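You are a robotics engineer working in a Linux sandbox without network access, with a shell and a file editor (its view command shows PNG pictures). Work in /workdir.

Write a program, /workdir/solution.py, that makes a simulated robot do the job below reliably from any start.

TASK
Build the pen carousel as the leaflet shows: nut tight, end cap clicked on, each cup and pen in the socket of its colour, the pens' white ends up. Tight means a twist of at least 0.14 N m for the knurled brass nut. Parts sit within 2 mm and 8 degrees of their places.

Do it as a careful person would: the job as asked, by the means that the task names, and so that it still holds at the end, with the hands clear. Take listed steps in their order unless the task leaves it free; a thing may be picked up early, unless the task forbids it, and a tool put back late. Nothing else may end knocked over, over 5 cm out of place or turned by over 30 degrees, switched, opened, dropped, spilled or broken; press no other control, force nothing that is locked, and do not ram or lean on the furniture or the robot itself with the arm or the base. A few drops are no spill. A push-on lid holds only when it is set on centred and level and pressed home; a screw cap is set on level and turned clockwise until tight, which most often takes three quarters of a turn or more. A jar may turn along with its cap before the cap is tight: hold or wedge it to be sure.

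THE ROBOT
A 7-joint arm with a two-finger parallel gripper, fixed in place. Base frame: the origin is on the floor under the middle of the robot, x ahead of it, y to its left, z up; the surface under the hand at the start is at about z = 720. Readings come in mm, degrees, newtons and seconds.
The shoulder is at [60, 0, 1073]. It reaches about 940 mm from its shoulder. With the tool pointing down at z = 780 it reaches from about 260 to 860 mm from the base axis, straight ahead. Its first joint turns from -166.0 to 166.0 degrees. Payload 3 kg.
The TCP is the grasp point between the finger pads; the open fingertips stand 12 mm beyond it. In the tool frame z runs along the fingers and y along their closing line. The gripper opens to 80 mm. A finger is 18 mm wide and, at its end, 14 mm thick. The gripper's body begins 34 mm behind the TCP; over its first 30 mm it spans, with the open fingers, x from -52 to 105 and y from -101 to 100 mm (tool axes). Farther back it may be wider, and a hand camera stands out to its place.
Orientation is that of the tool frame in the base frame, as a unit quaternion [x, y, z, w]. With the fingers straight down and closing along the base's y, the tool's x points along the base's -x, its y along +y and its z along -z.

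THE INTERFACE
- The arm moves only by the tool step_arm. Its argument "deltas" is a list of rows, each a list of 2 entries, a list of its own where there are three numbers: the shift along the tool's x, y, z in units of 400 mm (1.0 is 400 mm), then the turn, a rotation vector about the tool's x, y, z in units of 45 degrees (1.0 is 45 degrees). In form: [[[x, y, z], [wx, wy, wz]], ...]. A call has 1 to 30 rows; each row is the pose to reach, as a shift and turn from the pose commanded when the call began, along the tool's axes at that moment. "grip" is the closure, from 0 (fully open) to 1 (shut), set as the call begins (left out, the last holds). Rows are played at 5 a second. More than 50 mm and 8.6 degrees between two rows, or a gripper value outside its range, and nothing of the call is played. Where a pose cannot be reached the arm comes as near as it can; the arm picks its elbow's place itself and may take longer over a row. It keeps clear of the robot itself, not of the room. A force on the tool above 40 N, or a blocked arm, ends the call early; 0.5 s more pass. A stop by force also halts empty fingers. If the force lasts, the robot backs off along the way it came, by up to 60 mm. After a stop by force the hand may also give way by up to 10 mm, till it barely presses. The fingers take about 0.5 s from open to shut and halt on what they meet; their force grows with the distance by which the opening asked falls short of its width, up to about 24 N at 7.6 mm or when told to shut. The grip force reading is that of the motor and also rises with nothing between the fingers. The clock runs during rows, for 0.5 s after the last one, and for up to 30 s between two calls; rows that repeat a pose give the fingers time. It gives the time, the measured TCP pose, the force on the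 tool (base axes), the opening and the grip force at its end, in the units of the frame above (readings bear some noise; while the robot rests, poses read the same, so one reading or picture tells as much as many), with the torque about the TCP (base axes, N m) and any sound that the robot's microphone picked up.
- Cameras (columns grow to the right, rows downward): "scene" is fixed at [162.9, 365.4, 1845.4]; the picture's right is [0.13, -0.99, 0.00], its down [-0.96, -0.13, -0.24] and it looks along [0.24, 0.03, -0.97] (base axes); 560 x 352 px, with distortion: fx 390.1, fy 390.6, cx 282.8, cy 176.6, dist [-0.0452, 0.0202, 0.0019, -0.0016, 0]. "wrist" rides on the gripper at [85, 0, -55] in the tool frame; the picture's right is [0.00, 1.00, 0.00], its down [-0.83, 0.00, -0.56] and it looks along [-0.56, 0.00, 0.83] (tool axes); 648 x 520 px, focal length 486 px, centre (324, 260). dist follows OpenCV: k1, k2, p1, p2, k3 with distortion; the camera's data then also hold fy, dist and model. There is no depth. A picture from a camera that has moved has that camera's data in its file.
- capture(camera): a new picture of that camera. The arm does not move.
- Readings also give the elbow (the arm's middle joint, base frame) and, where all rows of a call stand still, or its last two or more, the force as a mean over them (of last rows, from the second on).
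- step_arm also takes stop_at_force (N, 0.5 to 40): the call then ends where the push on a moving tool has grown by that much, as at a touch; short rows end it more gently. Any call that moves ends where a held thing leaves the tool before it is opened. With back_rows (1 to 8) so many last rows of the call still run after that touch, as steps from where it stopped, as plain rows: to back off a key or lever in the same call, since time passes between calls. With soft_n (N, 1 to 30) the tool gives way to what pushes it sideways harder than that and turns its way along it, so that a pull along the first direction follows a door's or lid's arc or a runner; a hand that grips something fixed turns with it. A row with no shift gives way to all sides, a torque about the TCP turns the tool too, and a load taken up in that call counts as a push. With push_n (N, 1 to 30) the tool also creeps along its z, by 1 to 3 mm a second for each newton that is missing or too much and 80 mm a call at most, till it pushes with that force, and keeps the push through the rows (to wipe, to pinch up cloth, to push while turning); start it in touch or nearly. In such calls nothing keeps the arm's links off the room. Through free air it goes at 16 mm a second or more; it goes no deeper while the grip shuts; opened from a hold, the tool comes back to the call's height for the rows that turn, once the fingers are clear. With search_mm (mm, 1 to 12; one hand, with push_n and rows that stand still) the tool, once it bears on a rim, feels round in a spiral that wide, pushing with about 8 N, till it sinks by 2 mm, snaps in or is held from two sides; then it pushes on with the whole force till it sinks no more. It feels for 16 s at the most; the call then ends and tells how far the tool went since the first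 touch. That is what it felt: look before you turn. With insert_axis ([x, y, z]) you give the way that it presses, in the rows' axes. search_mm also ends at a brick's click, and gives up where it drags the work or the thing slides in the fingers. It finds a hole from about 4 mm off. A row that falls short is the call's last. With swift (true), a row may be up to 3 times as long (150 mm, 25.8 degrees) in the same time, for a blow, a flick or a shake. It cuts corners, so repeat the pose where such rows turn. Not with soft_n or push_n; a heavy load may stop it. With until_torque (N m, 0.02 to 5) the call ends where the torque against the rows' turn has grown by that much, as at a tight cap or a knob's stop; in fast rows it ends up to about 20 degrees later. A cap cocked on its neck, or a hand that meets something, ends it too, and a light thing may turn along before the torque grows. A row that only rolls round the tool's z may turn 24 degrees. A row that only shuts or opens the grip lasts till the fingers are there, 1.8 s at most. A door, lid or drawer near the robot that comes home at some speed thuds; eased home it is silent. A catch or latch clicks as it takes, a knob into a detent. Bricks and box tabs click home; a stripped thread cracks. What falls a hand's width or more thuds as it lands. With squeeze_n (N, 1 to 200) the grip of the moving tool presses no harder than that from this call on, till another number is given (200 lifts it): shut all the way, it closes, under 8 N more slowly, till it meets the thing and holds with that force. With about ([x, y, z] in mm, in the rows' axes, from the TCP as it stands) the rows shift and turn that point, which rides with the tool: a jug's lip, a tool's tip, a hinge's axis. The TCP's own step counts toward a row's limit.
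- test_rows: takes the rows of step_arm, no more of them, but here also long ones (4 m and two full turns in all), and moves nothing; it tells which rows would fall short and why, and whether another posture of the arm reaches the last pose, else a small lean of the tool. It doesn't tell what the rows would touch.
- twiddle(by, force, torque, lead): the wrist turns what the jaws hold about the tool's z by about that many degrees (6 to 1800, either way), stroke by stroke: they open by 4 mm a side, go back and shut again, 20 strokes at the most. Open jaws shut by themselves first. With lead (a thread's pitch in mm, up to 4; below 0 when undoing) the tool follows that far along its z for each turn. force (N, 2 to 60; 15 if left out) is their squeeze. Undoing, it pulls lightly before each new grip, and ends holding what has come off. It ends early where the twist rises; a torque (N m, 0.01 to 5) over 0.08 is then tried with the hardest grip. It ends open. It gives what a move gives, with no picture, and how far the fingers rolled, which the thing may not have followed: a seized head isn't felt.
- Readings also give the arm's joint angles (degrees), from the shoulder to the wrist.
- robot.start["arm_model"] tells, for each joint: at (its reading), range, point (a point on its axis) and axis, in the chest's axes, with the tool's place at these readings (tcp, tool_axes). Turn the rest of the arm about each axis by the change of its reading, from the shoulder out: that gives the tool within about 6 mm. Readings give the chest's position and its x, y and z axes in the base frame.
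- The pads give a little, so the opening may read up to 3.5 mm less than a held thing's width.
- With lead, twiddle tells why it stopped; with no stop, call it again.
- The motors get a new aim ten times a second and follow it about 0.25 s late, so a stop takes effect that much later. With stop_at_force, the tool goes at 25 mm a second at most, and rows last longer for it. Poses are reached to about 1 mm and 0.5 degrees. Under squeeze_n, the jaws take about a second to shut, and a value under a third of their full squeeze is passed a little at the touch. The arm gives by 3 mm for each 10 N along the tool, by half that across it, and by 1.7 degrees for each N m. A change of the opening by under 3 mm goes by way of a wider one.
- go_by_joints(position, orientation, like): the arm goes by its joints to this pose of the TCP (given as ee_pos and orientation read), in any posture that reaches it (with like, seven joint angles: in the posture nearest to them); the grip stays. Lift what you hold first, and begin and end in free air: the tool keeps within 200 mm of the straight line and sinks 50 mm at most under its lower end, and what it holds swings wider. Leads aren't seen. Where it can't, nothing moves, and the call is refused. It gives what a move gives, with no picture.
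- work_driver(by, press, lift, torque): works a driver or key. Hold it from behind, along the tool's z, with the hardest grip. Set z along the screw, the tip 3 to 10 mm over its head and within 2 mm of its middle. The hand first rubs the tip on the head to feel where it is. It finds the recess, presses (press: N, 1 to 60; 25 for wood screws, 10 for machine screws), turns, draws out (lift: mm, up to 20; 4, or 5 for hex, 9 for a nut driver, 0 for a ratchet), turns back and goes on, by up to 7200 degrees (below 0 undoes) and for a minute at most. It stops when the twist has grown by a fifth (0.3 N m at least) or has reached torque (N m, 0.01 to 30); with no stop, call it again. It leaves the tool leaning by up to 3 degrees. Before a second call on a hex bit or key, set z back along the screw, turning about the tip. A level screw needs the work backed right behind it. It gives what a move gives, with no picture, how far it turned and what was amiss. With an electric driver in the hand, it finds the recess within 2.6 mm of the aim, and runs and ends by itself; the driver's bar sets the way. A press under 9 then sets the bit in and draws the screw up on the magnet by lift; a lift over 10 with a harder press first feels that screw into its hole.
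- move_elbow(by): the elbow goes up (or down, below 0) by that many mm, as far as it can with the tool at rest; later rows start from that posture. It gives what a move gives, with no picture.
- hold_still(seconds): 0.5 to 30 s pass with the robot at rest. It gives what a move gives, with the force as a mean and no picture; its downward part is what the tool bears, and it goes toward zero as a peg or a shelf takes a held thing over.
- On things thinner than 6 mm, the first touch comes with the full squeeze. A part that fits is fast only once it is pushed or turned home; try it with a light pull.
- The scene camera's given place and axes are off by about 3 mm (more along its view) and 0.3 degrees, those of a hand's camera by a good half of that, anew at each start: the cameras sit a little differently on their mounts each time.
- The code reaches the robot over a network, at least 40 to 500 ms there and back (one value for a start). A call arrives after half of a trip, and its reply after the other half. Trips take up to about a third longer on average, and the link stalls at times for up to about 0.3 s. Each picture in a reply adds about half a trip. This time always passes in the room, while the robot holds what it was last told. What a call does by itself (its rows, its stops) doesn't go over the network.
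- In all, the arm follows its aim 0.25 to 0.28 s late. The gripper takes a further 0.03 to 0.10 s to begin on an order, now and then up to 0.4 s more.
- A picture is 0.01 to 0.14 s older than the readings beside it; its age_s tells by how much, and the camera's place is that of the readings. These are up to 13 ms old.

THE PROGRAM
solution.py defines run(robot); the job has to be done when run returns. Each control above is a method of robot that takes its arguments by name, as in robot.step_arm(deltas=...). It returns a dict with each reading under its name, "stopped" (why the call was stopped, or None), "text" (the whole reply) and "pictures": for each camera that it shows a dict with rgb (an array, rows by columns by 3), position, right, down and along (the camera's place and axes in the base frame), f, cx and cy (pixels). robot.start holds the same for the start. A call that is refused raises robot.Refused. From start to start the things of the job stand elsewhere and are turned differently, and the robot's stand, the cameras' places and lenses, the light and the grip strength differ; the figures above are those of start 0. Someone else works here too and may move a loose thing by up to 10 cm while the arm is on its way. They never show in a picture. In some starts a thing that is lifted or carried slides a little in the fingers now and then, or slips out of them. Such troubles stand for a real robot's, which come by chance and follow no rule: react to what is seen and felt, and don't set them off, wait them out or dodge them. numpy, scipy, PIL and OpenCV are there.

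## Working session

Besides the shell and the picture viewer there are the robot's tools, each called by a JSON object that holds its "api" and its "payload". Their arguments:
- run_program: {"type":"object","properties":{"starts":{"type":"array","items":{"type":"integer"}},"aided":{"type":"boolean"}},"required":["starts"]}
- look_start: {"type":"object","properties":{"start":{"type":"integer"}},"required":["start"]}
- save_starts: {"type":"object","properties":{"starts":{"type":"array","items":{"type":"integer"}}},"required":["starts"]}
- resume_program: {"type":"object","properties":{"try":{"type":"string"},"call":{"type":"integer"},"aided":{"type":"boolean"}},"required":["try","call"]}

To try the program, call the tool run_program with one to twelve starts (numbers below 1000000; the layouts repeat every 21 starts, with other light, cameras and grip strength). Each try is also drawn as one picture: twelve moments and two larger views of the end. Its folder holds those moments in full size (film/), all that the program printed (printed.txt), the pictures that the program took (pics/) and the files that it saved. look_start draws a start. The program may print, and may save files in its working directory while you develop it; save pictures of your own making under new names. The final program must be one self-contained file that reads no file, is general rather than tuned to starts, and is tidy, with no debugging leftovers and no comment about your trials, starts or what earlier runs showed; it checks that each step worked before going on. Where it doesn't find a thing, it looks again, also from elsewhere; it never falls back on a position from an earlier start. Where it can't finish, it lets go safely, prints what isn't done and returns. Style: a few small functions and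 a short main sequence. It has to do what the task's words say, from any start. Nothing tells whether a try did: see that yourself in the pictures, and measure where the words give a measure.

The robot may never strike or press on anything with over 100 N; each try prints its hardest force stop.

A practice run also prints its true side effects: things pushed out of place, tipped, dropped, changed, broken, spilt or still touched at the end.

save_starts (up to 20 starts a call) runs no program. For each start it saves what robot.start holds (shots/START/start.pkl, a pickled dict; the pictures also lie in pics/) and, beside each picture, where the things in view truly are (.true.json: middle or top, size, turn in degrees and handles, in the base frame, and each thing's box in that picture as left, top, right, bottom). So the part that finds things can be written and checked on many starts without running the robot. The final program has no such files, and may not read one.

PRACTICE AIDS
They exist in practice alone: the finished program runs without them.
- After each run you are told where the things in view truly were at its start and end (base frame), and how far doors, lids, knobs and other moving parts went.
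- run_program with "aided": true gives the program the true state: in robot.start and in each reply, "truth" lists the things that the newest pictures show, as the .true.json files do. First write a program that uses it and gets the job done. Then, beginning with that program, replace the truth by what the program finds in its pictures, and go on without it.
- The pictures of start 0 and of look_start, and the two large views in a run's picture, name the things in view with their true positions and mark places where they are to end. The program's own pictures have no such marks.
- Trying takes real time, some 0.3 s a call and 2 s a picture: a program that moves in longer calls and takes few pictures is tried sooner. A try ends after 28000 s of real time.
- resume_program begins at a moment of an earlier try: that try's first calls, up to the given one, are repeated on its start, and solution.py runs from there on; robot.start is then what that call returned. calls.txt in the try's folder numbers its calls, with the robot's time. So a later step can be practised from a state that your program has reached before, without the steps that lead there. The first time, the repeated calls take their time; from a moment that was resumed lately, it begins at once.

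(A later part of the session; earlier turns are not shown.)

{"api": "run_program", "payload": {"starts": [0,1,2,3,4,5,6,7,8,9,10,11], "aided": false}}

```text
start 0: the program ran to its end; ended at 20 s after 12 calls; force stops 0; side effects: none; picture: runs/011_start0/film.png
truly, at the start (base frame, mm): carousel foot middle [414.0, 559.0, 784.0], turned -44.0 degrees; sealed bearing middle [257.0, 467.0, 725.0], turned 38.0 degrees; carousel turntable middle [272.0, 718.0, 754.0], turned -25.0 degrees; wooden sleeve middle [508.0, 337.0, 743.0], turned 123.0 degrees; pen ring middle [378.0, 369.0, 728.0], turned -91.0 degrees; nylon collar middle [753.0, 334.0, 724.0], turned -29.0 degrees; red clip cup middle [446.0, 248.0, 741.0], turned -127.0 degrees; red felt pen middle [643.0, 384.0, 795.0], turned -34.0 degrees; orange clip cup middle [100.0, 645.0, 741.0], turned 124.0 degrees; orange felt pen middle [575.0, 369.0, 795.0], turned -34.0 degrees; yellow clip cup middle [102.0, 798.0, 741.0], turned -165.0 degrees; yellow felt pen middle [615.0, 342.0, 795.0], turned -34.0 degrees; green clip cup middle [673.0, 175.0, 741.0], turned -146.0 degrees; green felt pen middle [671.0, 425.0, 795.0], turned -34.0 degrees; blue clip cup middle [180.0, 554.0, 741.0], turned 29.0 degrees; blue felt pen middle [603.0, 411.0, 795.0], turned -34.0 degrees
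truly, at the end (base frame, mm): carousel foot middle [414.0, 559.0, 784.0], turned -44.0 degrees; sealed bearing middle [257.0, 467.0, 725.0], turned 38.0 degrees; carousel turntable middle [272.0, 718.0, 754.0], turned -25.0 degrees; pen ring middle [378.0, 369.0, 728.0], turned -91.0 degrees; nylon collar middle [753.0, 334.0, 724.0], turned -29.0 degrees; red felt pen middle [643.0, 384.0, 795.0], turned -34.0 degrees; orange clip cup middle [100.0, 645.0, 741.0], turned 124.0 degrees; orange felt pen middle [575.0, 369.0, 795.0], turned -34.0 degrees; yellow clip cup middle [102.0, 798.0, 741.0], turned -165.0 degrees; yellow felt pen middle [615.0, 342.0, 795.0], turned -34.0 degrees; green clip cup middle [673.0, 175.0, 741.0], turned -146.0 degrees; green felt pen middle [671.0, 425.0, 795.0], turned -34.0 degrees; blue clip cup middle [180.0, 554.0, 741.0], turned 29.0 degrees; blue felt pen middle [603.0, 411.0, 795.0], turned -34.0 degrees; purple clip cup middle [49.0, 694.0, 741.0], turned -121.0 degrees; purple felt pen middle [631.0, 452.0, 795.0], turned -34.0 degrees
x [295.1, 439.4, 1447.7] F [-1.0, -0.7, 0.3] T [-0.01, 0.04, 0.01] w 40.0 0.2 mean force: [-0.08, -0.14, -0.09]
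[-0.646, 0.098, -0.257, 0.712] [91.7, -36.6, -26.5, 120.8, -142.1, 9.4, 24.7]
x [295.4, 440.1, 1448.1] F [0.1, 0.3, 0.1] T [0.03, 0.02, 0.0] w 40.0 0.0 mean force: [-0.26, 0.15, -0.08]
[-0.39, 0.528, 0.321, 0.683] [100.3, -39.9, -32.4, 122.4, -135.5, 12.8, 103.0]
x [295.6, 439.5, 1447.3] F [0.7, -0.3, -0.2] T [-0.01, 0.01, -0.01] w 40.0 0.0 mean force: [0.11, 0.16, -0.18]
[0.528, 0.388, 0.684, -0.321] [101.9, -40.8, -33.4, 123.0, -134.9, 13.9, -78.6]
x [295.0, 440.0, 1447.5] F [0.2, -0.6, 0.6] T [0.0, 0.01, 0.01] w 40.0 0.0 mean force: [0.19, 0.08, -0.21]
[0.097, 0.646, 0.713, 0.254] [74.8, -32.2, -12.5, 117.0, -161.6, 4.3, -126.4]

start 1: the program ran to its end; ended at 18 s after 16 calls; force stops 0; side effects: none; picture: runs/011_start1/film.png
truly, at the start (base frame, mm): carousel foot middle [439.0, 506.0, 784.0], turned -43.0 degrees; sealed bearing middle [385.0, 382.0, 725.0], turned -50.0 degrees; carousel turntable middle [244.0, 611.0, 754.0], turned -30.0 degrees; wooden sleeve middle [435.0, 187.0, 743.0], turned -31.0 degrees; pen ring middle [546.0, 415.0, 728.0], turned 138.0 degrees; nylon collar middle [676.0, 255.0, 724.0], turned -42.0 degrees; red clip cup middle [499.0, 253.0, 741.0], turned -106.0 degrees; red felt pen middle [621.0, 297.0, 795.0], turned -47.0 degrees; orange clip cup middle [146.0, 454.0, 741.0], turned 153.0 degrees; orange felt pen middle [552.0, 297.0, 795.0], turned -47.0 degrees; yellow clip cup middle [189.0, 815.0, 741.0], turned -131.0 degrees; yellow felt pen middle [585.0, 262.0, 795.0], turned -47.0 degrees; green clip cup middle [523.0, 169.0, 741.0], turned 147.0 degrees; green felt pen middle [657.0, 331.0, 795.0], turned -47.0 degrees; blue clip cup middle [291.0, 352.0, 741.0], turned -68.0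 degrees; blue felt pen middle [588.0, 331.0, 795.0], turned -47.0 degrees
truly, at the end (base frame, mm): carousel foot middle [439.0, 506.0, 784.0], turned -43.0 degrees; sealed bearing middle [385.0, 382.0, 725.0], turned -50.0 degrees; carousel turntable middle [244.0, 611.0, 754.0], turned -30.0 degrees; wooden sleeve middle [435.0, 187.0, 743.0], turned -31.0 degrees; pen ring middle [546.0, 415.0, 728.0], turned 138.0 degrees; nylon collar middle [676.0, 255.0, 724.0], turned -42.0 degrees; red clip cup middle [499.0, 253.0, 741.0], turned -106.0 degrees; red felt pen middle [621.0, 297.0, 795.0], turned -47.0 degrees; orange clip cup middle [146.0, 454.0, 741.0], turned 153.0 degrees; orange felt pen middle [552.0, 297.0, 795.0], turned -47.0 degrees; yellow clip cup middle [189.0, 815.0, 741.0], turned -131.0 degrees; yellow felt pen middle [585.0, 262.0, 795.0], turned -47.0 degrees; green clip cup middle [523.0, 169.0, 741.0], turned 147.0 degrees; green felt pen middle [657.0, 331.0, 795.0], turned -47.0 degrees; blue clip cup middle [291.0, 352.0, 741.0], turned -68.0 degrees; blue felt pen middle [588.0, 331.0, 795.0], turned -47.0 degrees
s [18.2, 468.3, 1151.5] F [0.2, 0.2, -0.5] T [0.0, 0.0, 0.0] w 80.2 0.1 mean force: [-0.15, 0.06, 0.34]
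[73.2, -3.4, 21.3, 107.7, 0.9, 95.2, -0.9]
dict_keys(['stopped', 'text', 'taken', 'pictures']) taken
s [259.0, 428.7, 1150.2] F [-0.2, -0.2, -0.2] T [0.01, 0.01, 0.04] w 80.2 0.0 mean force: [0.31, 0.06, 0.05]
[56.8, -2.5, 8.1, 107.1, 0.2, 95.4, 0.0]
s [447.7, 267.0, 1149.1] F [0.2, -0.5, -0.6] T [0.0, 0.01, 0.0] w 80.2 0.1 mean force: [0.28, -0.09, -0.14]
[40.7, -2.9, -5.9, 107.8, -0.3, 95.1, -0.3]
s [527.8, 40.0, 1151.4] F [0.2, -1.4, 0.1] T [-0.01, 0.01, 0.02] w 80.2 0.1 mean force: [0.02, -0.09, 0.08]
[24.7, -3.2, -19.2, 107.6, -0.9, 95.6, 0.9]
s [485.6, -196.4, 1145.6] F [-0.1, 0.5, -0.3] T [-0.01, 0.05, -0.01] w 80.2 0.0 mean force: [-0.06, 0.06, 0.04]
[8.9, -4.1, -32.6, 108.9, -1.7, 94.2, 1.8]

start 2: the program ran to its end; ended at 21 s after 16 calls; force stops 0; side effects: none; picture: runs/011_start2/film.png
truly, at the start (base frame, mm): carousel foot middle [554.0, 336.0, 784.0], turned -44.0 degrees; sealed bearing middle [397.0, 272.0, 725.0], turned -157.0 degrees; carousel turntable middle [408.0, 491.0, 754.0], turned -33.0 degrees; wooden sleeve middle [246.0, 424.0, 743.0], turned 161.0 degrees; pen ring middle [468.0, 193.0, 728.0], turned 0.0 degrees; nylon collar middle [872.0, 128.0, 724.0], turned -163.0 degrees; red clip cup middle [624.0, 23.0, 741.0], turned 127.0 degrees; red felt pen middle [771.0, 183.0, 795.0], turned -11.0 degrees; orange clip cup middle [369.0, 703.0, 741.0], turned 128.0 degrees; orange felt pen middle [715.0, 143.0, 795.0], turned -11.0 degrees; yellow clip cup middle [171.0, 473.0, 741.0], turned -33.0 degrees; yellow felt pen middle [762.0, 134.0, 795.0], turned -11.0 degrees; green clip cup middle [643.0, 260.0, 741.0], turned 112.0 degrees; green felt pen middle [781.0, 232.0, 795.0], turned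 -11.0 degrees; blue clip cup middle [310.0, 330.0, 741.0], turned 159.0 degrees; blue felt pen middle [724.0, 192.0, 795.0], turned -11.0 degrees
truly, at the end (base frame, mm): carousel foot middle [554.0, 336.0, 784.0], turned -44.0 degrees; sealed bearing middle [397.0, 272.0, 725.0], turned -157.0 degrees; carousel turntable middle [408.0, 491.0, 754.0], turned -33.0 degrees; wooden sleeve middle [246.0, 424.0, 743.0], turned 161.0 degrees; pen ring middle [468.0, 193.0, 728.0], turned 0.0 degrees; nylon collar middle [872.0, 128.0, 724.0], turned -163.0 degrees; red clip cup middle [624.0, 23.0, 741.0], turned 127.0 degrees; red felt pen middle [771.0, 183.0, 795.0], turned -11.0 degrees; orange clip cup middle [369.0, 703.0, 741.0], turned 128.0 degrees; orange felt pen middle [715.0, 143.0, 795.0], turned -11.0 degrees; yellow clip cup middle [171.0, 473.0, 741.0], turned -33.0 degrees; yellow felt pen middle [762.0, 134.0, 795.0], turned -11.0 degrees; green clip cup middle [643.0, 260.0, 741.0], turned 112.0 degrees; green felt pen middle [781.0, 232.0, 795.0], turned -11.0 degrees; blue clip cup middle [310.0, 330.0, 741.0], turned 159.0 degrees; blue felt pen middle [724.0, 192.0, 795.0], turned -11.0 degrees
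s [484.9, -199.0, 1148.8] F [0.6, 0.4, -1.3] T [-0.02, 0.02, 0.02] w 80.0 0.0 mean force: [-0.23, -0.04, -0.03]
[-10.5, -3.3, -14.1, 108.3, -0.7, 94.8, 0.3]
dict_keys(['stopped', 'text', 'taken', 'pictures']) taken
s [531.7, 41.2, 1149.0] F [0.0, 0.4, 0.0] T [-0.01, 0.01, -0.01] w 80.0 0.1 mean force: [-0.01, -0.24, 0.25]
[3.8, -2.3, 1.0, 107.1, 0.3, 95.3, 0.0]
s [444.9, 269.5, 1148.0] F [0.0, -0.1, 0.6] T [0.02, 0.01, -0.03] w 80.0 0.1 mean force: [-0.15, -0.01, 0.15]
[18.4, -3.1, 16.3, 108.0, 0.3, 95.1, -0.6]
s [258.6, 428.3, 1150.5] F [0.0, 0.2, -0.5] T [-0.04, -0.01, 0.0] w 80.0 0.0 mean force: [0.16, 0.09, 0.09]
[32.8, -3.1, 31.5, 107.3, 1.3, 95.4, -1.1]
s [19.3, 468.9, 1149.4] F [0.4, 0.0, 0.3] T [0.03, 0.0, -0.01] w 80.0 0.1 mean force: [-0.02, -0.02, -0.09]
[46.9, -4.3, 46.5, 107.8, 2.5, 95.2, -2.4]

start 3: the program ran to its end; ended at 15 s after 16 calls; force stops 0; side effects: none; picture: runs/011_start3/film.png
truly, at the start (base frame, mm): carousel foot middle [478.0, 512.0, 784.0], turned -139.0 degrees; sealed bearing middle [424.0, 238.0, 725.0], turned -106.0 degrees; carousel turntable middle [286.0, 655.0, 754.0], turned 146.0 degrees; wooden sleeve middle [587.0, 457.0, 743.0], turned 145.0 degrees; pen ring middle [360.0, 360.0, 728.0], turned -72.0 degrees; nylon collar middle [493.0, 191.0, 724.0], turned 125.0 degrees; red clip cup middle [563.0, 129.0, 741.0], turned -143.0 degrees; red felt pen middle [546.0, 301.0, 795.0], turned -53.0 degrees; orange clip cup middle [147.0, 759.0, 741.0], turned 114.0 degrees; orange felt pen middle [477.0, 309.0, 795.0], turned -53.0 degrees; yellow clip cup middle [27.0, 666.0, 741.0], turned 35.0 degrees; yellow felt pen middle [506.0, 271.0, 795.0], turned -53.0 degrees; green clip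 cup middle [714.0, 315.0, 741.0], turned -49.0 degrees; green felt pen middle [585.0, 332.0, 795.0], turned -53.0 degrees; blue clip cup middle [162.0, 456.0, 741.0], turned -62.0 degrees; blue felt pen middle [517.0, 339.0, 795.0], turned -53.0 degrees
truly, at the end (base frame, mm): carousel foot middle [478.0, 512.0, 784.0], turned -139.0 degrees; sealed bearing middle [424.0, 238.0, 725.0], turned -106.0 degrees; carousel turntable middle [286.0, 655.0, 754.0], turned 146.0 degrees; wooden sleeve middle [587.0, 457.0, 743.0], turned 145.0 degrees; pen ring middle [360.0, 360.0, 728.0], turned -72.0 degrees; nylon collar middle [493.0, 191.0, 724.0], turned 125.0 degrees; red clip cup middle [563.0, 129.0, 741.0], turned -143.0 degrees; red felt pen middle [546.0, 301.0, 795.0], turned -53.0 degrees; orange clip cup middle [147.0, 759.0, 741.0], turned 114.0 degrees; orange felt pen middle [477.0, 309.0, 795.0], turned -53.0 degrees; yellow clip cup middle [27.0, 666.0, 741.0], turned 35.0 degrees; yellow felt pen middle [506.0, 271.0, 795.0], turned -53.0 degrees; green clip cup middle [714.0, 315.0, 741.0], turned -49.0 degrees; green felt pen middle [585.0, 332.0, 795.0], turned -53.0 degrees; blue clip cup middle [162.0, 456.0, 741.0], turned -62.0 degrees; blue felt pen middle [517.0, 339.0, 795.0], turned -53.0 degrees
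s [489.5, -199.0, 1150.3] F [-0.4, 1.1, 0.4] T [-0.03, 0.0, -0.03] w 80.1 0.0 mean force: [0.15, 0.27, 0.32]
[-7.7, -2.5, -16.9, 107.0, -0.4, 95.4, 0.5]
dict_keys(['stopped', 'text', 'taken', 'pictures']) taken
s [528.5, 44.2, 1149.2] F [-0.3, 0.3, 0.1] T [0.0, 0.02, -0.01] w 80.1 0.1 mean force: [0.1, 0.11, -0.03]
[6.7, -2.9, -1.4, 107.7, 0.1, 95.2, 0.3]
s [449.0, 265.3, 1145.6] F [0.1, -0.8, -0.2] T [0.03, 0.0, 0.04] w 80.1 0.1 mean force: [0.1, -0.18, -0.1]
[20.5, -2.8, 13.5, 108.2, 0.5, 94.7, -1.1]
s [256.0, 427.3, 1149.1] F [-0.4, -0.1, -0.4] T [0.01, 0.0, 0.0] w 80.1 0.0 mean force: [-0.12, 0.01, -0.18]
[35.2, -3.5, 29.3, 108.0, 1.3, 95.0, -0.9]
s [20.6, 469.2, 1151.3] F [-0.7, 0.3, 0.3] T [-0.01, 0.02, -0.01] w 80.1 0.0 mean force: [-0.07, 0.0, -0.2]
[49.1, -4.0, 44.3, 107.4, 2.3, 95.4, -2.3]

start 4: the program ran to its end; ended at 19 s after 16 calls; force stops 0; side effects: none; picture: runs/011_start4/film.png
truly, at the start (base frame, mm): carousel foot middle [575.0, 73.0, 784.0], turned -91.0 degrees; carousel turntable middle [588.0, 314.0, 754.0], turned -90.0 degrees; wooden sleeve middle [425.0, 45.0, 743.0], turned 131.0 degrees; pen ring middle [438.0, -102.0, 728.0], turned 155.0 degrees; nylon collar middle [839.0, -141.0, 724.0], turned 62.0 degrees; red clip cup middle [608.0, -246.0, 741.0], turned -75.0 degrees; red felt pen middle [619.0, -120.0, 795.0], turned -98.0 degrees; orange clip cup middle [404.0, 502.0, 741.0], turned -144.0 degrees; orange felt pen middle [577.0, -65.0, 795.0], turned -98.0 degrees; yellow clip cup middle [494.0, 458.0, 741.0], turned -69.0 degrees; yellow felt pen middle [570.0, -113.0, 795.0], turned -98.0 degrees; green clip cup middle [499.0, -305.0, 741.0], turned 47.0 degrees; green felt pen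 middle [669.0, -128.0, 795.0], turned -98.0 degrees; blue felt pen middle [626.0, -73.0, 795.0], turned -98.0 degrees; purple clip cup middle [651.0, 513.0, 741.0], turned -131.0 degrees; purple felt pen middle [676.0, -80.0, 795.0], turned -98.0 degrees
truly, at the end (base frame, mm): carousel foot middle [575.0, 73.0, 784.0], turned -91.0 degrees; sealed bearing middle [401.0, 330.0, 725.0], turned -164.0 degrees; carousel turntable middle [588.0, 314.0, 754.0], turned -90.0 degrees; wooden sleeve middle [425.0, 45.0, 743.0], turned 131.0 degrees; pen ring middle [438.0, -102.0, 728.0], turned 155.0 degrees; nylon collar middle [839.0, -141.0, 724.0], turned 62.0 degrees; red clip cup middle [608.0, -246.0, 741.0], turned -75.0 degrees; red felt pen middle [619.0, -120.0, 795.0], turned -98.0 degrees; orange clip cup middle [404.0, 502.0, 741.0], turned -144.0 degrees; orange felt pen middle [577.0, -65.0, 795.0], turned -98.0 degrees; yellow clip cup middle [494.0, 458.0, 741.0], turned -69.0 degrees; yellow felt pen middle [570.0, -113.0, 795.0], turned -98.0 degrees; green clip cup middle [499.0, -305.0, 741.0], turned 47.0 degrees; green felt pen middle [669.0, -128.0, 795.0], turned -98.0 degrees; blue clip cup middle [391.0, 153.0, 741.0], turned -147.0 degrees; blue felt pen middle [626.0, -73.0, 795.0], turned -98.0 degrees
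s [484.1, -195.9, 1148.6] F [-0.1, 0.1, 0.0] T [-0.03, 0.02, 0.02] w 80.0 0.0 mean force: [0.06, -0.01, 0.07]
[-9.4, -3.5, -15.0, 108.5, -0.6, 95.0, 0.8]
dict_keys(['stopped', 'text', 'taken', 'pictures']) taken
s [532.2, 41.4, 1146.8] F [0.8, 0.0, 0.2] T [-0.02, -0.01, -0.03] w 80.0 0.1 mean force: [-0.45, 0.14, -0.12]
[4.9, -2.3, 0.2, 107.5, -0.1, 94.8, 0.0]
s [447.4, 268.1, 1149.3] F [-0.1, 0.1, 0.2] T [-0.02, -0.03, 0.02] w 80.0 0.1 mean force: [0.14, -0.09, -0.19]
[19.1, -2.7, 15.2, 107.4, 0.7, 95.5, -0.7]
s [257.6, 427.4, 1150.8] F [-0.7, -0.3, -0.1] T [0.01, 0.0, -0.05] w 80.0 0.0 mean force: [0.61, 0.03, -0.11]
[33.7, -3.4, 30.7, 107.5, 1.3, 95.3, -1.3]
s [19.4, 466.3, 1147.5] F [-0.2, -1.1, 0.1] T [-0.02, 0.01, -0.01] w 80.0 0.0 mean force: [-0.24, -0.41, -0.13]
[47.7, -4.5, 45.8, 108.2, 2.4, 95.2, -2.3]

start 5: the program ran to its end; ended at 15 s after 16 calls; force stops 0; side effects: none; picture: runs/011_start5/film.png
truly, at the start (base frame, mm): carousel foot middle [560.0, 511.0, 784.0], turned -20.0 degrees; sealed bearing middle [385.0, 481.0, 725.0], turned 142.0 degrees; carousel turntable middle [337.0, 710.0, 754.0], turned -31.0 degrees; wooden sleeve middle [395.0, 377.0, 743.0], turned -160.0 degrees; pen ring middle [777.0, 239.0, 728.0], turned 142.0 degrees; nylon collar middle [627.0, 83.0, 724.0], turned 95.0 degrees; red clip cup middle [686.0, 155.0, 741.0], turned 98.0 degrees; red felt pen middle [718.0, 324.0, 795.0], turned -49.0 degrees; orange clip cup middle [197.0, 577.0, 741.0], turned -36.0 degrees; orange felt pen middle [649.0, 327.0, 795.0], turned -49.0 degrees; yellow clip cup middle [290.0, 468.0, 741.0], turned 44.0 degrees; yellow felt pen middle [681.0, 291.0, 795.0], turned -49.0 degrees; green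 clip cup middle [518.0, 328.0, 741.0], turned -178.0 degrees; green felt pen middle [756.0, 357.0, 795.0], turned -49.0 degrees; blue clip cup middle [586.0, 275.0, 741.0], turned -63.0 degrees; blue felt pen middle [687.0, 360.0, 795.0], turned -49.0 degrees
truly, at the end (base frame, mm): carousel foot middle [560.0, 511.0, 784.0], turned -20.0 degrees; sealed bearing middle [385.0, 481.0, 725.0], turned 142.0 degrees; carousel turntable middle [337.0, 710.0, 754.0], turned -31.0 degrees; wooden sleeve middle [395.0, 377.0, 743.0], turned -160.0 degrees; pen ring middle [777.0, 239.0, 728.0], turned 142.0 degrees; nylon collar middle [627.0, 83.0, 724.0], turned 95.0 degrees; red clip cup middle [686.0, 155.0, 741.0], turned 98.0 degrees; red felt pen middle [718.0, 324.0, 795.0], turned -49.0 degrees; orange clip cup middle [197.0, 577.0, 741.0], turned -36.0 degrees; orange felt pen middle [649.0, 327.0, 795.0], turned -49.0 degrees; yellow clip cup middle [290.0, 468.0, 741.0], turned 44.0 degrees; yellow felt pen middle [681.0, 291.0, 795.0], turned -49.0 degrees; green clip cup middle [518.0, 328.0, 741.0], turned -178.0 degrees; green felt pen middle [756.0, 357.0, 795.0], turned -49.0 degrees; blue clip cup middle [586.0, 275.0, 741.0], turned -63.0 degrees; blue felt pen middle [687.0, 360.0, 795.0], turned -49.0 degrees
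s [488.1, -198.7, 1148.8] F [0.2, 0.9, 0.0] T [-0.01, 0.0, 0.03] w 79.8 0.0 mean force: [0.17, 0.15, -0.15]
[-0.3, -2.9, -24.0, 107.6, -1.0, 95.1, 0.9]
dict_keys(['stopped', 'text', 'taken', 'pictures']) taken
s [528.5, 40.9, 1149.4] F [-0.1, -0.7, 0.9] T [0.01, 0.02, 0.02] w 79.8 0.1 mean force: [-0.12, 0.31, 0.1]
[13.3, -3.1, -8.3, 107.9, 0.0, 95.0, 0.3]
s [446.7, 269.7, 1149.8] F [0.4, -0.3, 0.5] T [0.0, 0.01, 0.02] w 79.8 0.1 mean force: [-0.28, 0.0, -0.19]
[27.2, -2.7, 7.7, 107.4, 0.0, 95.3, -0.3]
s [258.1, 426.2, 1149.6] F [-0.4, 0.6, 0.6] T [-0.01, -0.02, 0.01] w 79.8 0.0 mean force: [-0.09, 0.18, -0.02]
[41.2, -3.2, 23.2, 107.8, 1.1, 95.2, -1.0]
s [18.5, 469.9, 1148.3] F [0.4, -0.1, -0.4] T [0.0, 0.03, 0.01] w 79.8 0.1 mean force: [-0.02, -0.06, 0.02]
[54.9, -3.6, 39.0, 107.8, 1.8, 94.9, -1.6]

start 6: the program ran to its end; ended at 21 s after 16 calls; force stops 0; side effects: none; picture: runs/011_start6/film.png
truly, at the start (base frame, mm): carousel foot middle [391.0, 366.0, 784.0], turned -44.0 degrees; sealed bearing middle [197.0, 367.0, 725.0], turned -46.0 degrees; carousel turntable middle [291.0, 570.0, 754.0], turned -25.0 degrees; wooden sleeve middle [509.0, 459.0, 743.0], turned 6.0 degrees; pen ring middle [471.0, 126.0, 728.0], turned -113.0 degrees; nylon collar middle [495.0, 317.0, 724.0], turned -70.0 degrees; red clip cup middle [533.0, 10.0, 741.0], turned -128.0 degrees; red felt pen middle [616.0, 248.0, 795.0], turned -27.0 degrees; orange clip cup middle [133.0, 709.0, 741.0], turned 49.0 degrees; orange felt pen middle [551.0, 224.0, 795.0], turned -27.0 degrees; yellow felt pen middle [594.0, 203.0, 795.0], turned -27.0 degrees; green clip cup middle [701.0, 118.0, 741.0], turned -11.0 degrees; green felt pen middle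 [639.0, 292.0, 795.0], turned -27.0 degrees; blue clip cup middle [308.0, 260.0, 741.0], turned 132.0 degrees; blue felt pen middle [574.0, 269.0, 795.0], turned -27.0 degrees; purple clip cup middle [75.0, 508.0, 741.0], turned -2.0 degrees
truly, at the end (base frame, mm): carousel foot middle [391.0, 366.0, 784.0], turned -44.0 degrees; sealed bearing middle [197.0, 367.0, 725.0], turned -46.0 degrees; carousel turntable middle [291.0, 570.0, 754.0], turned -25.0 degrees; wooden sleeve middle [509.0, 459.0, 743.0], turned 6.0 degrees; pen ring middle [471.0, 126.0, 728.0], turned -113.0 degrees; nylon collar middle [495.0, 317.0, 724.0], turned -70.0 degrees; red clip cup middle [533.0, 10.0, 741.0], turned -128.0 degrees; red felt pen middle [616.0, 248.0, 795.0], turned -27.0 degrees; orange clip cup middle [133.0, 709.0, 741.0], turned 49.0 degrees; orange felt pen middle [551.0, 224.0, 795.0], turned -27.0 degrees; yellow clip cup middle [99.0, 649.0, 741.0], turned -27.0 degrees; yellow felt pen middle [594.0, 203.0, 795.0], turned -27.0 degrees; green clip cup middle [701.0, 118.0, 741.0], turned -11.0 degrees; green felt pen middle [639.0, 292.0, 795.0], turned -27.0 degrees; blue clip cup middle [308.0, 260.0, 741.0], turned 132.0 degrees; blue felt pen middle [574.0, 269.0, 795.0], turned -27.0 degrees
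s [20.5, 471.3, 1147.5] F [0.2, 0.3, -0.8] T [0.02, 0.0, -0.03] w 79.7 0.2 mean force: [0.12, -0.06, 0.1]
[80.3, -2.7, 14.2, 107.7, 0.5, 94.7, -0.6]
dict_keys(['stopped', 'text', 'taken', 'pictures']) taken
s [258.2, 428.4, 1148.3] F [0.4, -0.1, -0.2] T [0.01, 0.03, 0.0] w 79.7 0.0 mean force: [-0.03, -0.06, -0.18]
[63.5, -2.7, 1.6, 107.7, 0.0, 94.9, 0.0]
s [445.9, 266.5, 1150.1] F [-1.1, -0.4, 0.5] T [0.0, -0.01, 0.0] w 79.7 0.1 mean force: [-0.09, 0.0, 0.11]
[47.0, -2.9, -11.9, 107.6, -0.7, 95.7, 0.2]
s [529.5, 43.0, 1146.6] F [-0.3, 0.6, -0.1] T [-0.05, 0.01, 0.01] w 79.7 0.1 mean force: [0.12, 0.28, 0.12]
[30.7, -2.9, -25.0, 107.9, -0.8, 94.9, 1.1]
s [487.1, -198.9, 1149.8] F [-0.6, 0.6, 0.0] T [0.01, 0.0, -0.02] w 79.7 0.0 mean force: [-0.1, 0.32, -0.06]
[14.2, -3.5, -38.2, 107.5, -1.5, 95.3, 1.4]

start 7: the program ran to its end; ended at 18 s after 16 calls; force stops 0; side effects: none; picture: runs/011_start7/film.png
truly, at the start (base frame, mm): carousel foot middle [413.0, 392.0, 784.0], turned -27.0 degrees; sealed bearing middle [21.0, 546.0, 725.0], turned -1.0 degrees; carousel turntable middle [250.0, 558.0, 754.0], turned -36.0 degrees; wooden sleeve middle [367.0, 164.0, 743.0], turned 119.0 degrees; pen ring middle [268.0, 307.0, 728.0], turned -151.0 degrees; nylon collar middle [457.0, 111.0, 724.0], turned -160.0 degrees; red clip cup middle [469.0, 190.0, 741.0], turned 24.0 degrees; red felt pen middle [582.0, 273.0, 795.0], turned -39.0 degrees; orange clip cup middle [37.0, 656.0, 741.0], turned 141.0 degrees; orange felt pen middle [513.0, 264.0, 795.0], turned -39.0 degrees; yellow clip cup middle [126.0, 695.0, 741.0], turned -144.0 degrees; yellow felt pen middle [550.0, 234.0, 795.0], turned -39.0 degrees; green clip cup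 middle [728.0, 265.0, 741.0], turned 110.0 degrees; green felt pen middle [613.0, 312.0, 795.0], turned -39.0 degrees; blue clip cup middle [185.0, 382.0, 741.0], turned 40.0 degrees; blue felt pen middle [545.0, 303.0, 795.0], turned -39.0 degrees
truly, at the end (base frame, mm): carousel foot middle [413.0, 392.0, 784.0], turned -27.0 degrees; sealed bearing middle [21.0, 546.0, 725.0], turned -1.0 degrees; carousel turntable middle [250.0, 558.0, 754.0], turned -36.0 degrees; wooden sleeve middle [367.0, 164.0, 743.0], turned 119.0 degrees; pen ring middle [268.0, 307.0, 728.0], turned -151.0 degrees; nylon collar middle [457.0, 111.0, 724.0], turned -160.0 degrees; red clip cup middle [469.0, 190.0, 741.0], turned 24.0 degrees; red felt pen middle [582.0, 273.0, 795.0], turned -39.0 degrees; orange clip cup middle [37.0, 656.0, 741.0], turned 141.0 degrees; orange felt pen middle [513.0, 264.0, 795.0], turned -39.0 degrees; yellow clip cup middle [126.0, 695.0, 741.0], turned -144.0 degrees; yellow felt pen middle [550.0, 234.0, 795.0], turned -39.0 degrees; green clip cup middle [728.0, 265.0, 741.0], turned 110.0 degrees; green felt pen middle [613.0, 312.0, 795.0], turned -39.0 degrees; blue clip cup middle [185.0, 382.0, 741.0], turned 40.0 degrees; blue felt pen middle [545.0, 303.0, 795.0], turned -39.0 degrees
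s [487.7, -199.4, 1148.9] F [0.8, 1.3, 0.2] T [-0.04, -0.01, -0.05] w 79.9 0.1 mean force: [0.04, 0.03, 0.11]
[10.0, -3.2, -34.1, 107.5, -1.4, 95.2, 1.4]
dict_keys(['stopped', 'text', 'taken', 'pictures']) taken
s [531.6, 43.4, 1147.3] F [0.1, -0.4, 0.0] T [-0.02, 0.0, -0.04] w 79.9 0.2 mean force: [-0.04, -0.15, 0.17]
[23.0, -2.5, -17.4, 107.5, -0.5, 94.8, 1.0]
s [444.3, 267.5, 1152.4] F [0.1, 0.1, 0.0] T [0.0, 0.0, 0.01] w 79.9 0.1 mean force: [0.28, 0.1, -0.25]
[36.1, -3.3, -1.1, 107.7, -0.3, 95.7, 0.0]
s [258.9, 427.2, 1147.3] F [-1.5, 0.1, 0.1] T [-0.01, 0.02, -0.01] w 79.9 0.0 mean force: [0.06, 0.08, -0.12]
[49.6, -2.9, 15.1, 107.9, 0.6, 94.9, -0.8]
s [19.2, 470.3, 1149.4] F [0.2, -0.9, -0.2] T [0.02, -0.01, 0.03] w 79.9 0.0 mean force: [-0.04, 0.0, -0.21]
[62.8, -3.2, 31.3, 107.6, 1.3, 95.0, -1.0]

start 8: the program ran to its end; ended at 18 s after 16 calls; force stops 0; side effects: none; picture: runs/011_start8/film.png
truly, at the start (base frame, mm): carousel foot middle [519.0, 454.0, 784.0], turned -51.0 degrees; sealed bearing middle [358.0, 411.0, 725.0], turned 20.0 degrees; carousel turntable middle [304.0, 672.0, 754.0], turned -19.0 degrees; wooden sleeve middle [314.0, 345.0, 743.0], turned -100.0 degrees; pen ring middle [422.0, 307.0, 728.0], turned -35.0 degrees; nylon collar middle [575.0, 349.0, 724.0], turned 58.0 degrees; red clip cup middle [535.0, 135.0, 741.0], turned -175.0 degrees; red felt pen middle [711.0, 295.0, 795.0], turned -22.0 degrees; orange clip cup middle [175.0, 507.0, 741.0], turned 10.0 degrees; orange felt pen middle [648.0, 266.0, 795.0], turned -22.0 degrees; yellow clip cup middle [174.0, 815.0, 741.0], turned -40.0 degrees; yellow felt pen middle [693.0, 248.0, 795.0], turned -22.0 degrees; green clip cup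 middle [727.0, 169.0, 741.0], turned -153.0 degrees; green felt pen middle [730.0, 342.0, 795.0], turned -22.0 degrees; blue clip cup middle [286.0, 436.0, 741.0], turned -47.0 degrees; blue felt pen middle [667.0, 313.0, 795.0], turned -22.0 degrees
truly, at the end (base frame, mm): carousel foot middle [519.0, 454.0, 784.0], turned -51.0 degrees; sealed bearing middle [358.0, 411.0, 725.0], turned 20.0 degrees; carousel turntable middle [304.0, 672.0, 754.0], turned -19.0 degrees; wooden sleeve middle [314.0, 345.0, 743.0], turned -100.0 degrees; pen ring middle [422.0, 307.0, 728.0], turned -35.0 degrees; nylon collar middle [575.0, 349.0, 724.0], turned 58.0 degrees; red clip cup middle [535.0, 135.0, 741.0], turned -175.0 degrees; red felt pen middle [711.0, 295.0, 795.0], turned -22.0 degrees; orange clip cup middle [175.0, 507.0, 741.0], turned 10.0 degrees; orange felt pen middle [648.0, 266.0, 795.0], turned -22.0 degrees; yellow clip cup middle [174.0, 815.0, 741.0], turned -40.0 degrees; yellow felt pen middle [693.0, 248.0, 795.0], turned -22.0 degrees; green clip cup middle [727.0, 169.0, 741.0], turned -153.0 degrees; green felt pen middle [730.0, 342.0, 795.0], turned -22.0 degrees; blue clip cup middle [286.0, 436.0, 741.0], turned -47.0 degrees; blue felt pen middle [667.0, 313.0, 795.0], turned -22.0 degrees
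s [18.9, 469.6, 1148.0] F [-0.7, -0.1, -0.2] T [0.0, 0.01, -0.01] w 80.2 0.2 mean force: [0.16, 0.06, 0.06]
[86.6, -2.9, 8.2, 107.9, 0.4, 94.8, -0.1]
dict_keys(['stopped', 'text', 'taken', 'pictures']) taken
s [257.9, 427.4, 1150.3] F [-0.1, 0.6, 0.2] T [0.03, 0.02, 0.0] w 80.2 0.1 mean force: [0.56, 0.33, -0.19]
[69.4, -2.8, -4.1, 107.5, -0.3, 95.4, -0.1]
s [447.3, 268.8, 1151.4] F [0.1, 0.3, 0.5] T [-0.01, 0.03, -0.02] w 80.2 0.0 mean force: [0.08, -0.09, 0.36]
[52.5, -2.8, -17.4, 107.2, -0.7, 95.7, 0.5]
s [525.6, 42.5, 1146.7] F [-0.3, 0.2, 0.3] T [0.04, 0.02, -0.04] w 80.2 0.1 mean force: [-0.13, -0.17, -0.39]
[36.0, -4.0, -29.8, 108.9, -1.5, 94.5, 1.9]
s [490.3, -199.7, 1146.5] F [-1.2, 0.3, -0.2] T [-0.04, 0.02, 0.0] w 80.2 0.0 mean force: [0.03, 0.27, -0.01]
[24.9, -3.4, -48.6, 107.4, -1.7, 94.8, 1.6]

start 9: the program ran to its end; ended at 21 s after 16 calls; force stops 0; side effects: none; picture: runs/011_start9/film.png
truly, at the start (base frame, mm): carousel foot middle [516.0, 258.0, 784.0], turned -109.0 degrees; sealed bearing middle [371.0, 383.0, 725.0], turned 31.0 degrees; carousel turntable middle [561.0, 491.0, 754.0], turned -88.0 degrees; wooden sleeve middle [392.0, 453.0, 743.0], turned -6.0 degrees; pen ring middle [357.0, 167.0, 728.0], turned -168.0 degrees; nylon collar middle [304.0, 20.0, 724.0], turned 19.0 degrees; red clip cup middle [382.0, -33.0, 741.0], turned -52.0 degrees; red felt pen middle [543.0, -46.0, 795.0], turned -92.0 degrees; orange clip cup middle [321.0, 499.0, 741.0], turned -155.0 degrees; orange felt pen middle [495.0, 3.0, 795.0], turned -92.0 degrees; yellow clip cup middle [342.0, 656.0, 741.0], turned -127.0 degrees; yellow felt pen middle [493.0, -45.0, 795.0], turned -92.0 degrees; green clip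 cup middle [665.0, -115.0, 741.0], turned 174.0 degrees; green felt pen middle [593.0, -48.0, 795.0], turned -92.0 degrees; blue clip cup middle [585.0, 669.0, 741.0], turned -106.0 degrees; blue felt pen middle [545.0, 2.0, 795.0], turned -92.0 degrees
truly, at the end (base frame, mm): carousel foot middle [516.0, 258.0, 784.0], turned -109.0 degrees; sealed bearing middle [371.0, 383.0, 725.0], turned 31.0 degrees; carousel turntable middle [561.0, 491.0, 754.0], turned -88.0 degrees; wooden sleeve middle [392.0, 453.0, 743.0], turned -6.0 degrees; pen ring middle [357.0, 167.0, 728.0], turned -168.0 degrees; nylon collar middle [304.0, 20.0, 724.0], turned 19.0 degrees; red clip cup middle [382.0, -33.0, 741.0], turned -52.0 degrees; red felt pen middle [543.0, -46.0, 795.0], turned -92.0 degrees; orange clip cup middle [321.0, 499.0, 741.0], turned -155.0 degrees; orange felt pen middle [495.0, 3.0, 795.0], turned -92.0 degrees; yellow clip cup middle [342.0, 656.0, 741.0], turned -127.0 degrees; yellow felt pen middle [493.0, -45.0, 795.0], turned -92.0 degrees; green clip cup middle [665.0, -115.0, 741.0], turned 174.0 degrees; green felt pen middle [593.0, -48.0, 795.0], turned -92.0 degrees; blue clip cup middle [585.0, 669.0, 741.0], turned -106.0 degrees; blue felt pen middle [545.0, 2.0, 795.0], turned -92.0 degrees
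s [486.2, -198.7, 1149.7] F [-0.2, 0.3, -0.3] T [0.01, 0.0, 0.0] w 80.1 0.1 mean force: [-0.08, 0.13, 0.12]
[-2.0, -3.2, -22.4, 107.7, -1.0, 95.3, 0.9]
dict_keys(['stopped', 'text', 'taken', 'pictures']) taken
s [527.7, 39.9, 1146.8] F [-0.5, -0.2, -0.7] T [0.01, -0.03, -0.01] w 80.1 0.0 mean force: [0.1, 0.2, -0.13]
[11.8, -3.1, -6.7, 108.3, -0.4, 94.8, 0.3]
s [447.6, 269.0, 1149.6] F [-0.5, 0.5, 0.4] T [0.02, 0.01, -0.04] w 80.1 0.1 mean force: [0.1, 0.12, -0.18]
[25.7, -2.5, 8.9, 107.3, 0.3, 95.5, -0.7]
s [258.1, 427.8, 1148.6] F [0.3, -0.6, -0.1] T [0.0, 0.0, -0.02] w 80.1 0.0 mean force: [0.01, 0.1, -0.28]
[39.9, -2.9, 24.7, 107.6, 0.9, 95.2, -0.8]
s [21.6, 472.8, 1148.7] F [0.2, 0.1, 0.4] T [-0.03, 0.0, -0.02] w 80.1 0.1 mean force: [0.1, 0.04, -0.18]
[53.6, -3.0, 40.2, 107.1, 1.3, 95.0, -1.5]

start 10: the program ran to its end; ended at 17 s after 16 calls; force stops 0; side effects: none; picture: runs/011_start10/film.png
truly, at the start (base frame, mm): carousel foot middle [493.0, 414.0, 784.0], turned -47.0 degrees; sealed bearing middle [141.0, 499.0, 725.0], turned 177.0 degrees; carousel turntable middle [346.0, 566.0, 754.0], turned -37.0 degrees; wooden sleeve middle [339.0, 322.0, 743.0], turned 99.0 degrees; pen ring middle [452.0, 209.0, 728.0], turned 113.0 degrees; nylon collar middle [605.0, 380.0, 724.0], turned 130.0 degrees; red clip cup middle [559.0, 94.0, 741.0], turned 97.0 degrees; red felt pen middle [723.0, 272.0, 795.0], turned -38.0 degrees; orange clip cup middle [208.0, 436.0, 741.0], turned 177.0 degrees; orange felt pen middle [654.0, 262.0, 795.0], turned -38.0 degrees; yellow clip cup middle [69.0, 597.0, 741.0], turned 76.0 degrees; yellow felt pen middle [692.0, 232.0, 795.0], turned -38.0 degrees; green clip cup middle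 [782.0, 157.0, 741.0], turned -128.0 degrees; green felt pen middle [754.0, 311.0, 795.0], turned -38.0 degrees; blue clip cup middle [284.0, 378.0, 741.0], turned -20.0 degrees; blue felt pen middle [685.0, 301.0, 795.0], turned -38.0 degrees
truly, at the end (base frame, mm): carousel foot middle [493.0, 414.0, 784.0], turned -47.0 degrees; sealed bearing middle [141.0, 499.0, 725.0], turned 177.0 degrees; carousel turntable middle [346.0, 566.0, 754.0], turned -37.0 degrees; wooden sleeve middle [339.0, 322.0, 743.0], turned 99.0 degrees; pen ring middle [452.0, 209.0, 728.0], turned 113.0 degrees; nylon collar middle [605.0, 380.0, 724.0], turned 130.0 degrees; red clip cup middle [559.0, 94.0, 741.0], turned 97.0 degrees; red felt pen middle [723.0, 272.0, 795.0], turned -38.0 degrees; orange clip cup middle [208.0, 436.0, 741.0], turned 177.0 degrees; orange felt pen middle [654.0, 262.0, 795.0], turned -38.0 degrees; yellow clip cup middle [69.0, 597.0, 741.0], turned 76.0 degrees; yellow felt pen middle [692.0, 232.0, 795.0], turned -38.0 degrees; green clip cup middle [782.0, 157.0, 741.0], turned -128.0 degrees; green felt pen middle [754.0, 311.0, 795.0], turned -38.0 degrees; blue clip cup middle [284.0, 378.0, 741.0], turned -20.0 degrees; blue felt pen middle [685.0, 301.0, 795.0], turned -38.0 degrees
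s [484.9, -201.2, 1149.7] F [0.0, 1.3, 0.0] T [-0.02, -0.01, 0.0] w 80.1 0.0 mean force: [0.03, -0.22, -0.07]
[-9.1, -3.0, -15.8, 107.7, -0.7, 95.3, 0.4]
dict_keys(['stopped', 'text', 'taken', 'pictures']) taken
s [530.4, 40.9, 1148.7] F [0.2, -0.2, -0.1] T [-0.04, -0.04, -0.03] w 80.1 0.0 mean force: [-0.05, 0.11, 0.01]
[5.4, -2.6, -0.3, 107.5, -0.1, 95.1, -0.1]
s [447.1, 271.0, 1148.5] F [-0.4, -0.1, -1.4] T [-0.01, -0.02, -0.02] w 80.1 0.1 mean force: [-0.27, -0.35, -0.2]
[19.7, -2.7, 14.9, 107.6, 0.6, 95.0, -0.6]
s [260.7, 427.5, 1148.3] F [-0.1, 0.0, 0.4] T [-0.01, 0.01, -0.01] w 80.1 0.1 mean force: [0.05, 0.12, 0.01]
[34.1, -2.9, 30.1, 107.5, 1.1, 95.1, -1.1]
s [17.9, 471.0, 1153.1] F [-0.3, -1.7, -1.1] T [0.02, 0.01, 0.03] w 80.1 0.1 mean force: [-0.07, -0.1, -0.13]
[48.2, -3.8, 45.4, 106.9, 2.4, 95.6, -2.0]

start 11: the program ran to its end; ended at 20 s after 16 calls; force stops 0; side effects: none; picture: runs/011_start11/film.png
truly, at the start (base frame, mm): carousel foot middle [523.0, 223.0, 784.0], turned -29.0 degrees; sealed bearing middle [350.0, 182.0, 725.0], turned -96.0 degrees; carousel turntable middle [518.0, 451.0, 754.0], turned -8.0 degrees; wooden sleeve middle [354.0, 75.0, 743.0], turned -69.0 degrees; pen ring middle [425.0, -147.0, 728.0], turned -96.0 degrees; nylon collar middle [535.0, 79.0, 724.0], turned 31.0 degrees; red clip cup middle [338.0, -53.0, 741.0], turned 122.0 degrees; red felt pen middle [550.0, -24.0, 795.0], turned -90.0 degrees; orange clip cup middle [355.0, 557.0, 741.0], turned 139.0 degrees; orange felt pen middle [500.0, 24.0, 795.0], turned -90.0 degrees; yellow clip cup middle [504.0, 654.0, 741.0], turned 38.0 degrees; yellow felt pen middle [500.0, -24.0, 795.0], turned -90.0 degrees; green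 clip cup middle [726.0, -50.0, 741.0], turned -41.0 degrees; green felt pen middle [600.0, -24.0, 795.0], turned -90.0 degrees; blue clip cup middle [335.0, 317.0, 741.0], turned -50.0 degrees; blue felt pen middle [550.0, 24.0, 795.0], turned -90.0 degrees
truly, at the end (base frame, mm): carousel foot middle [523.0, 223.0, 784.0], turned -29.0 degrees; sealed bearing middle [350.0, 182.0, 725.0], turned -96.0 degrees; carousel turntable middle [518.0, 451.0, 754.0], turned -8.0 degrees; wooden sleeve middle [354.0, 75.0, 743.0], turned -69.0 degrees; pen ring middle [425.0, -147.0, 728.0], turned -96.0 degrees; nylon collar middle [535.0, 79.0, 724.0], turned 31.0 degrees; red clip cup middle [338.0, -53.0, 741.0], turned 122.0 degrees; red felt pen middle [550.0, -24.0, 795.0], turned -90.0 degrees; orange clip cup middle [355.0, 557.0, 741.0], turned 139.0 degrees; orange felt pen middle [500.0, 24.0, 795.0], turned -90.0 degrees; yellow clip cup middle [504.0, 654.0, 741.0], turned 38.0 degrees; yellow felt pen middle [500.0, -24.0, 795.0], turned -90.0 degrees; green clip cup middle [726.0, -50.0, 741.0], turned -41.0 degrees; green felt pen middle [600.0, -24.0, 795.0], turned -90.0 degrees; blue clip cup middle [335.0, 317.0, 741.0], turned -50.0 degrees; blue felt pen middle [550.0, 24.0, 795.0], turned -90.0 degrees
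s [490.7, -199.6, 1147.9] F [0.3, 0.2, 0.5] T [-0.01, 0.02, -0.02] w 80.1 0.1 mean force: [-0.01, 0.03, -0.08]
[-11.4, -2.1, -13.2, 107.0, -0.4, 95.2, 0.2]
dict_keys(['stopped', 'text', 'taken', 'pictures']) taken
s [527.7, 41.3, 1148.8] F [0.5, -0.4, -0.8] T [0.02, 0.01, -0.01] w 80.1 0.1 mean force: [-0.08, -0.31, -0.08]
[3.1, -2.9, 1.9, 107.9, 0.1, 95.3, 0.1]
s [446.8, 268.5, 1152.1] F [0.1, 0.4, -0.5] T [0.01, 0.0, 0.0] w 80.1 0.0 mean force: [0.2, -0.17, -0.04]
[17.5, -3.1, 16.8, 107.5, 0.6, 95.4, -1.1]
s [260.9, 427.5, 1147.1] F [-0.3, -0.1, -0.5] T [0.0, 0.02, 0.01] w 80.1 0.0 mean force: [0.12, 0.03, -0.24]
[32.0, -3.1, 32.1, 107.7, 1.3, 94.8, -1.3]
s [19.5, 469.8, 1149.8] F [-0.5, 0.6, 0.5] T [-0.02, 0.0, -0.05] w 80.1 0.1 mean force: [0.08, -0.01, 0.15]
[46.3, -3.9, 47.3, 107.3, 2.2, 95.5, -2.0]
```

```bash
cd /workdir; ls runs; cat runs/*_start0/printed.txt | tail -8; ls -la --time-style=full-iso runs/ | tail -12
```

```text
002_start0
003_start0
004_start0
005_start0
006_start0
007_start0
008_start0
009_start0
010_start0
011_start0
011_start1
011_start10
011_start11
011_start2
011_start3
011_start4
011_start5
011_start6
011_start7
011_start8
011_start9
x [295.1, 439.4, 1447.7] F [-1.0, -0.7, 0.3] T [-0.01, 0.04, 0.01] w 40.0 0.2 mean force: [-0.08, -0.14, -0.09]
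[-0.646, 0.098, -0.257, 0.712] [91.7, -36.6, -26.5, 120.8, -142.1, 9.4, 24.7]
x [295.4, 440.1, 1448.1] F [0.1, 0.3, 0.1] T [0.03, 0.02, 0.0] w 40.0 0.0 mean force: [-0.26, 0.15, -0.08]
[-0.39, 0.528, 0.321, 0.683] [100.3, -39.9, -32.4, 122.4, -135.5, 12.8, 103.0]
x [295.6, 439.5, 1447.3] F [0.7, -0.3, -0.2] T [-0.01, 0.01, -0.01] w 40.0 0.0 mean force: [0.11, 0.16, -0.18]
[0.528, 0.388, 0.684, -0.321] [101.9, -40.8, -33.4, 123.0, -134.9, 13.9, -78.6]
x [295.0, 440.0, 1447.5] F [0.2, -0.6, 0.6] T [0.0, 0.01, 0.01] w 40.0 0.0 mean force: [0.19, 0.08, -0.21]
[0.097, 0.646, 0.713, 0.254] [74.8, -32.2, -12.5, 117.0, -161.6, 4.3, -126.4]
drwxr-xr-x  4 agent agent 4096 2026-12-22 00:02:57.472013927 +0000 011_start0
drwxr-xr-x  4 agent agent 4096 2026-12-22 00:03:00.228014022 +0000 011_start1
drwxr-xr-x  4 agent agent 4096 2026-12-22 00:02:28.352012924 +0000 011_start10
drwxr-xr-x  4 agent agent 4096 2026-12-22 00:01:55.640011796 +0000 011_start11
drwxr-xr-x  4 agent agent 4096 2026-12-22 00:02:28.408012926 +0000 011_start2
drwxr-xr-x  4 agent agent 4096 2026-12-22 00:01:53.276011715 +0000 011_start3
drwxr-xr-x  4 agent agent 4096 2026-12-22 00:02:33.572013104 +0000 011_start4
drwxr-xr-x  4 agent agent 4096 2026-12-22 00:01:54.160011745 +0000 011_start5
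drwxr-xr-x  4 agent agent 4096 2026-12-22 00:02:58.068013948 +0000 011_start6
drwxr-xr-x  4 agent agent 4096 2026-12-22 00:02:57.012013911 +0000 011_start7
drwxr-xr-x  4 agent agent 4096 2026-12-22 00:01:56.932011841 +0000 011_start8
drwxr-xr-x  4 agent agent 4096 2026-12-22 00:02:28.989097067 +0000 011_start9
```

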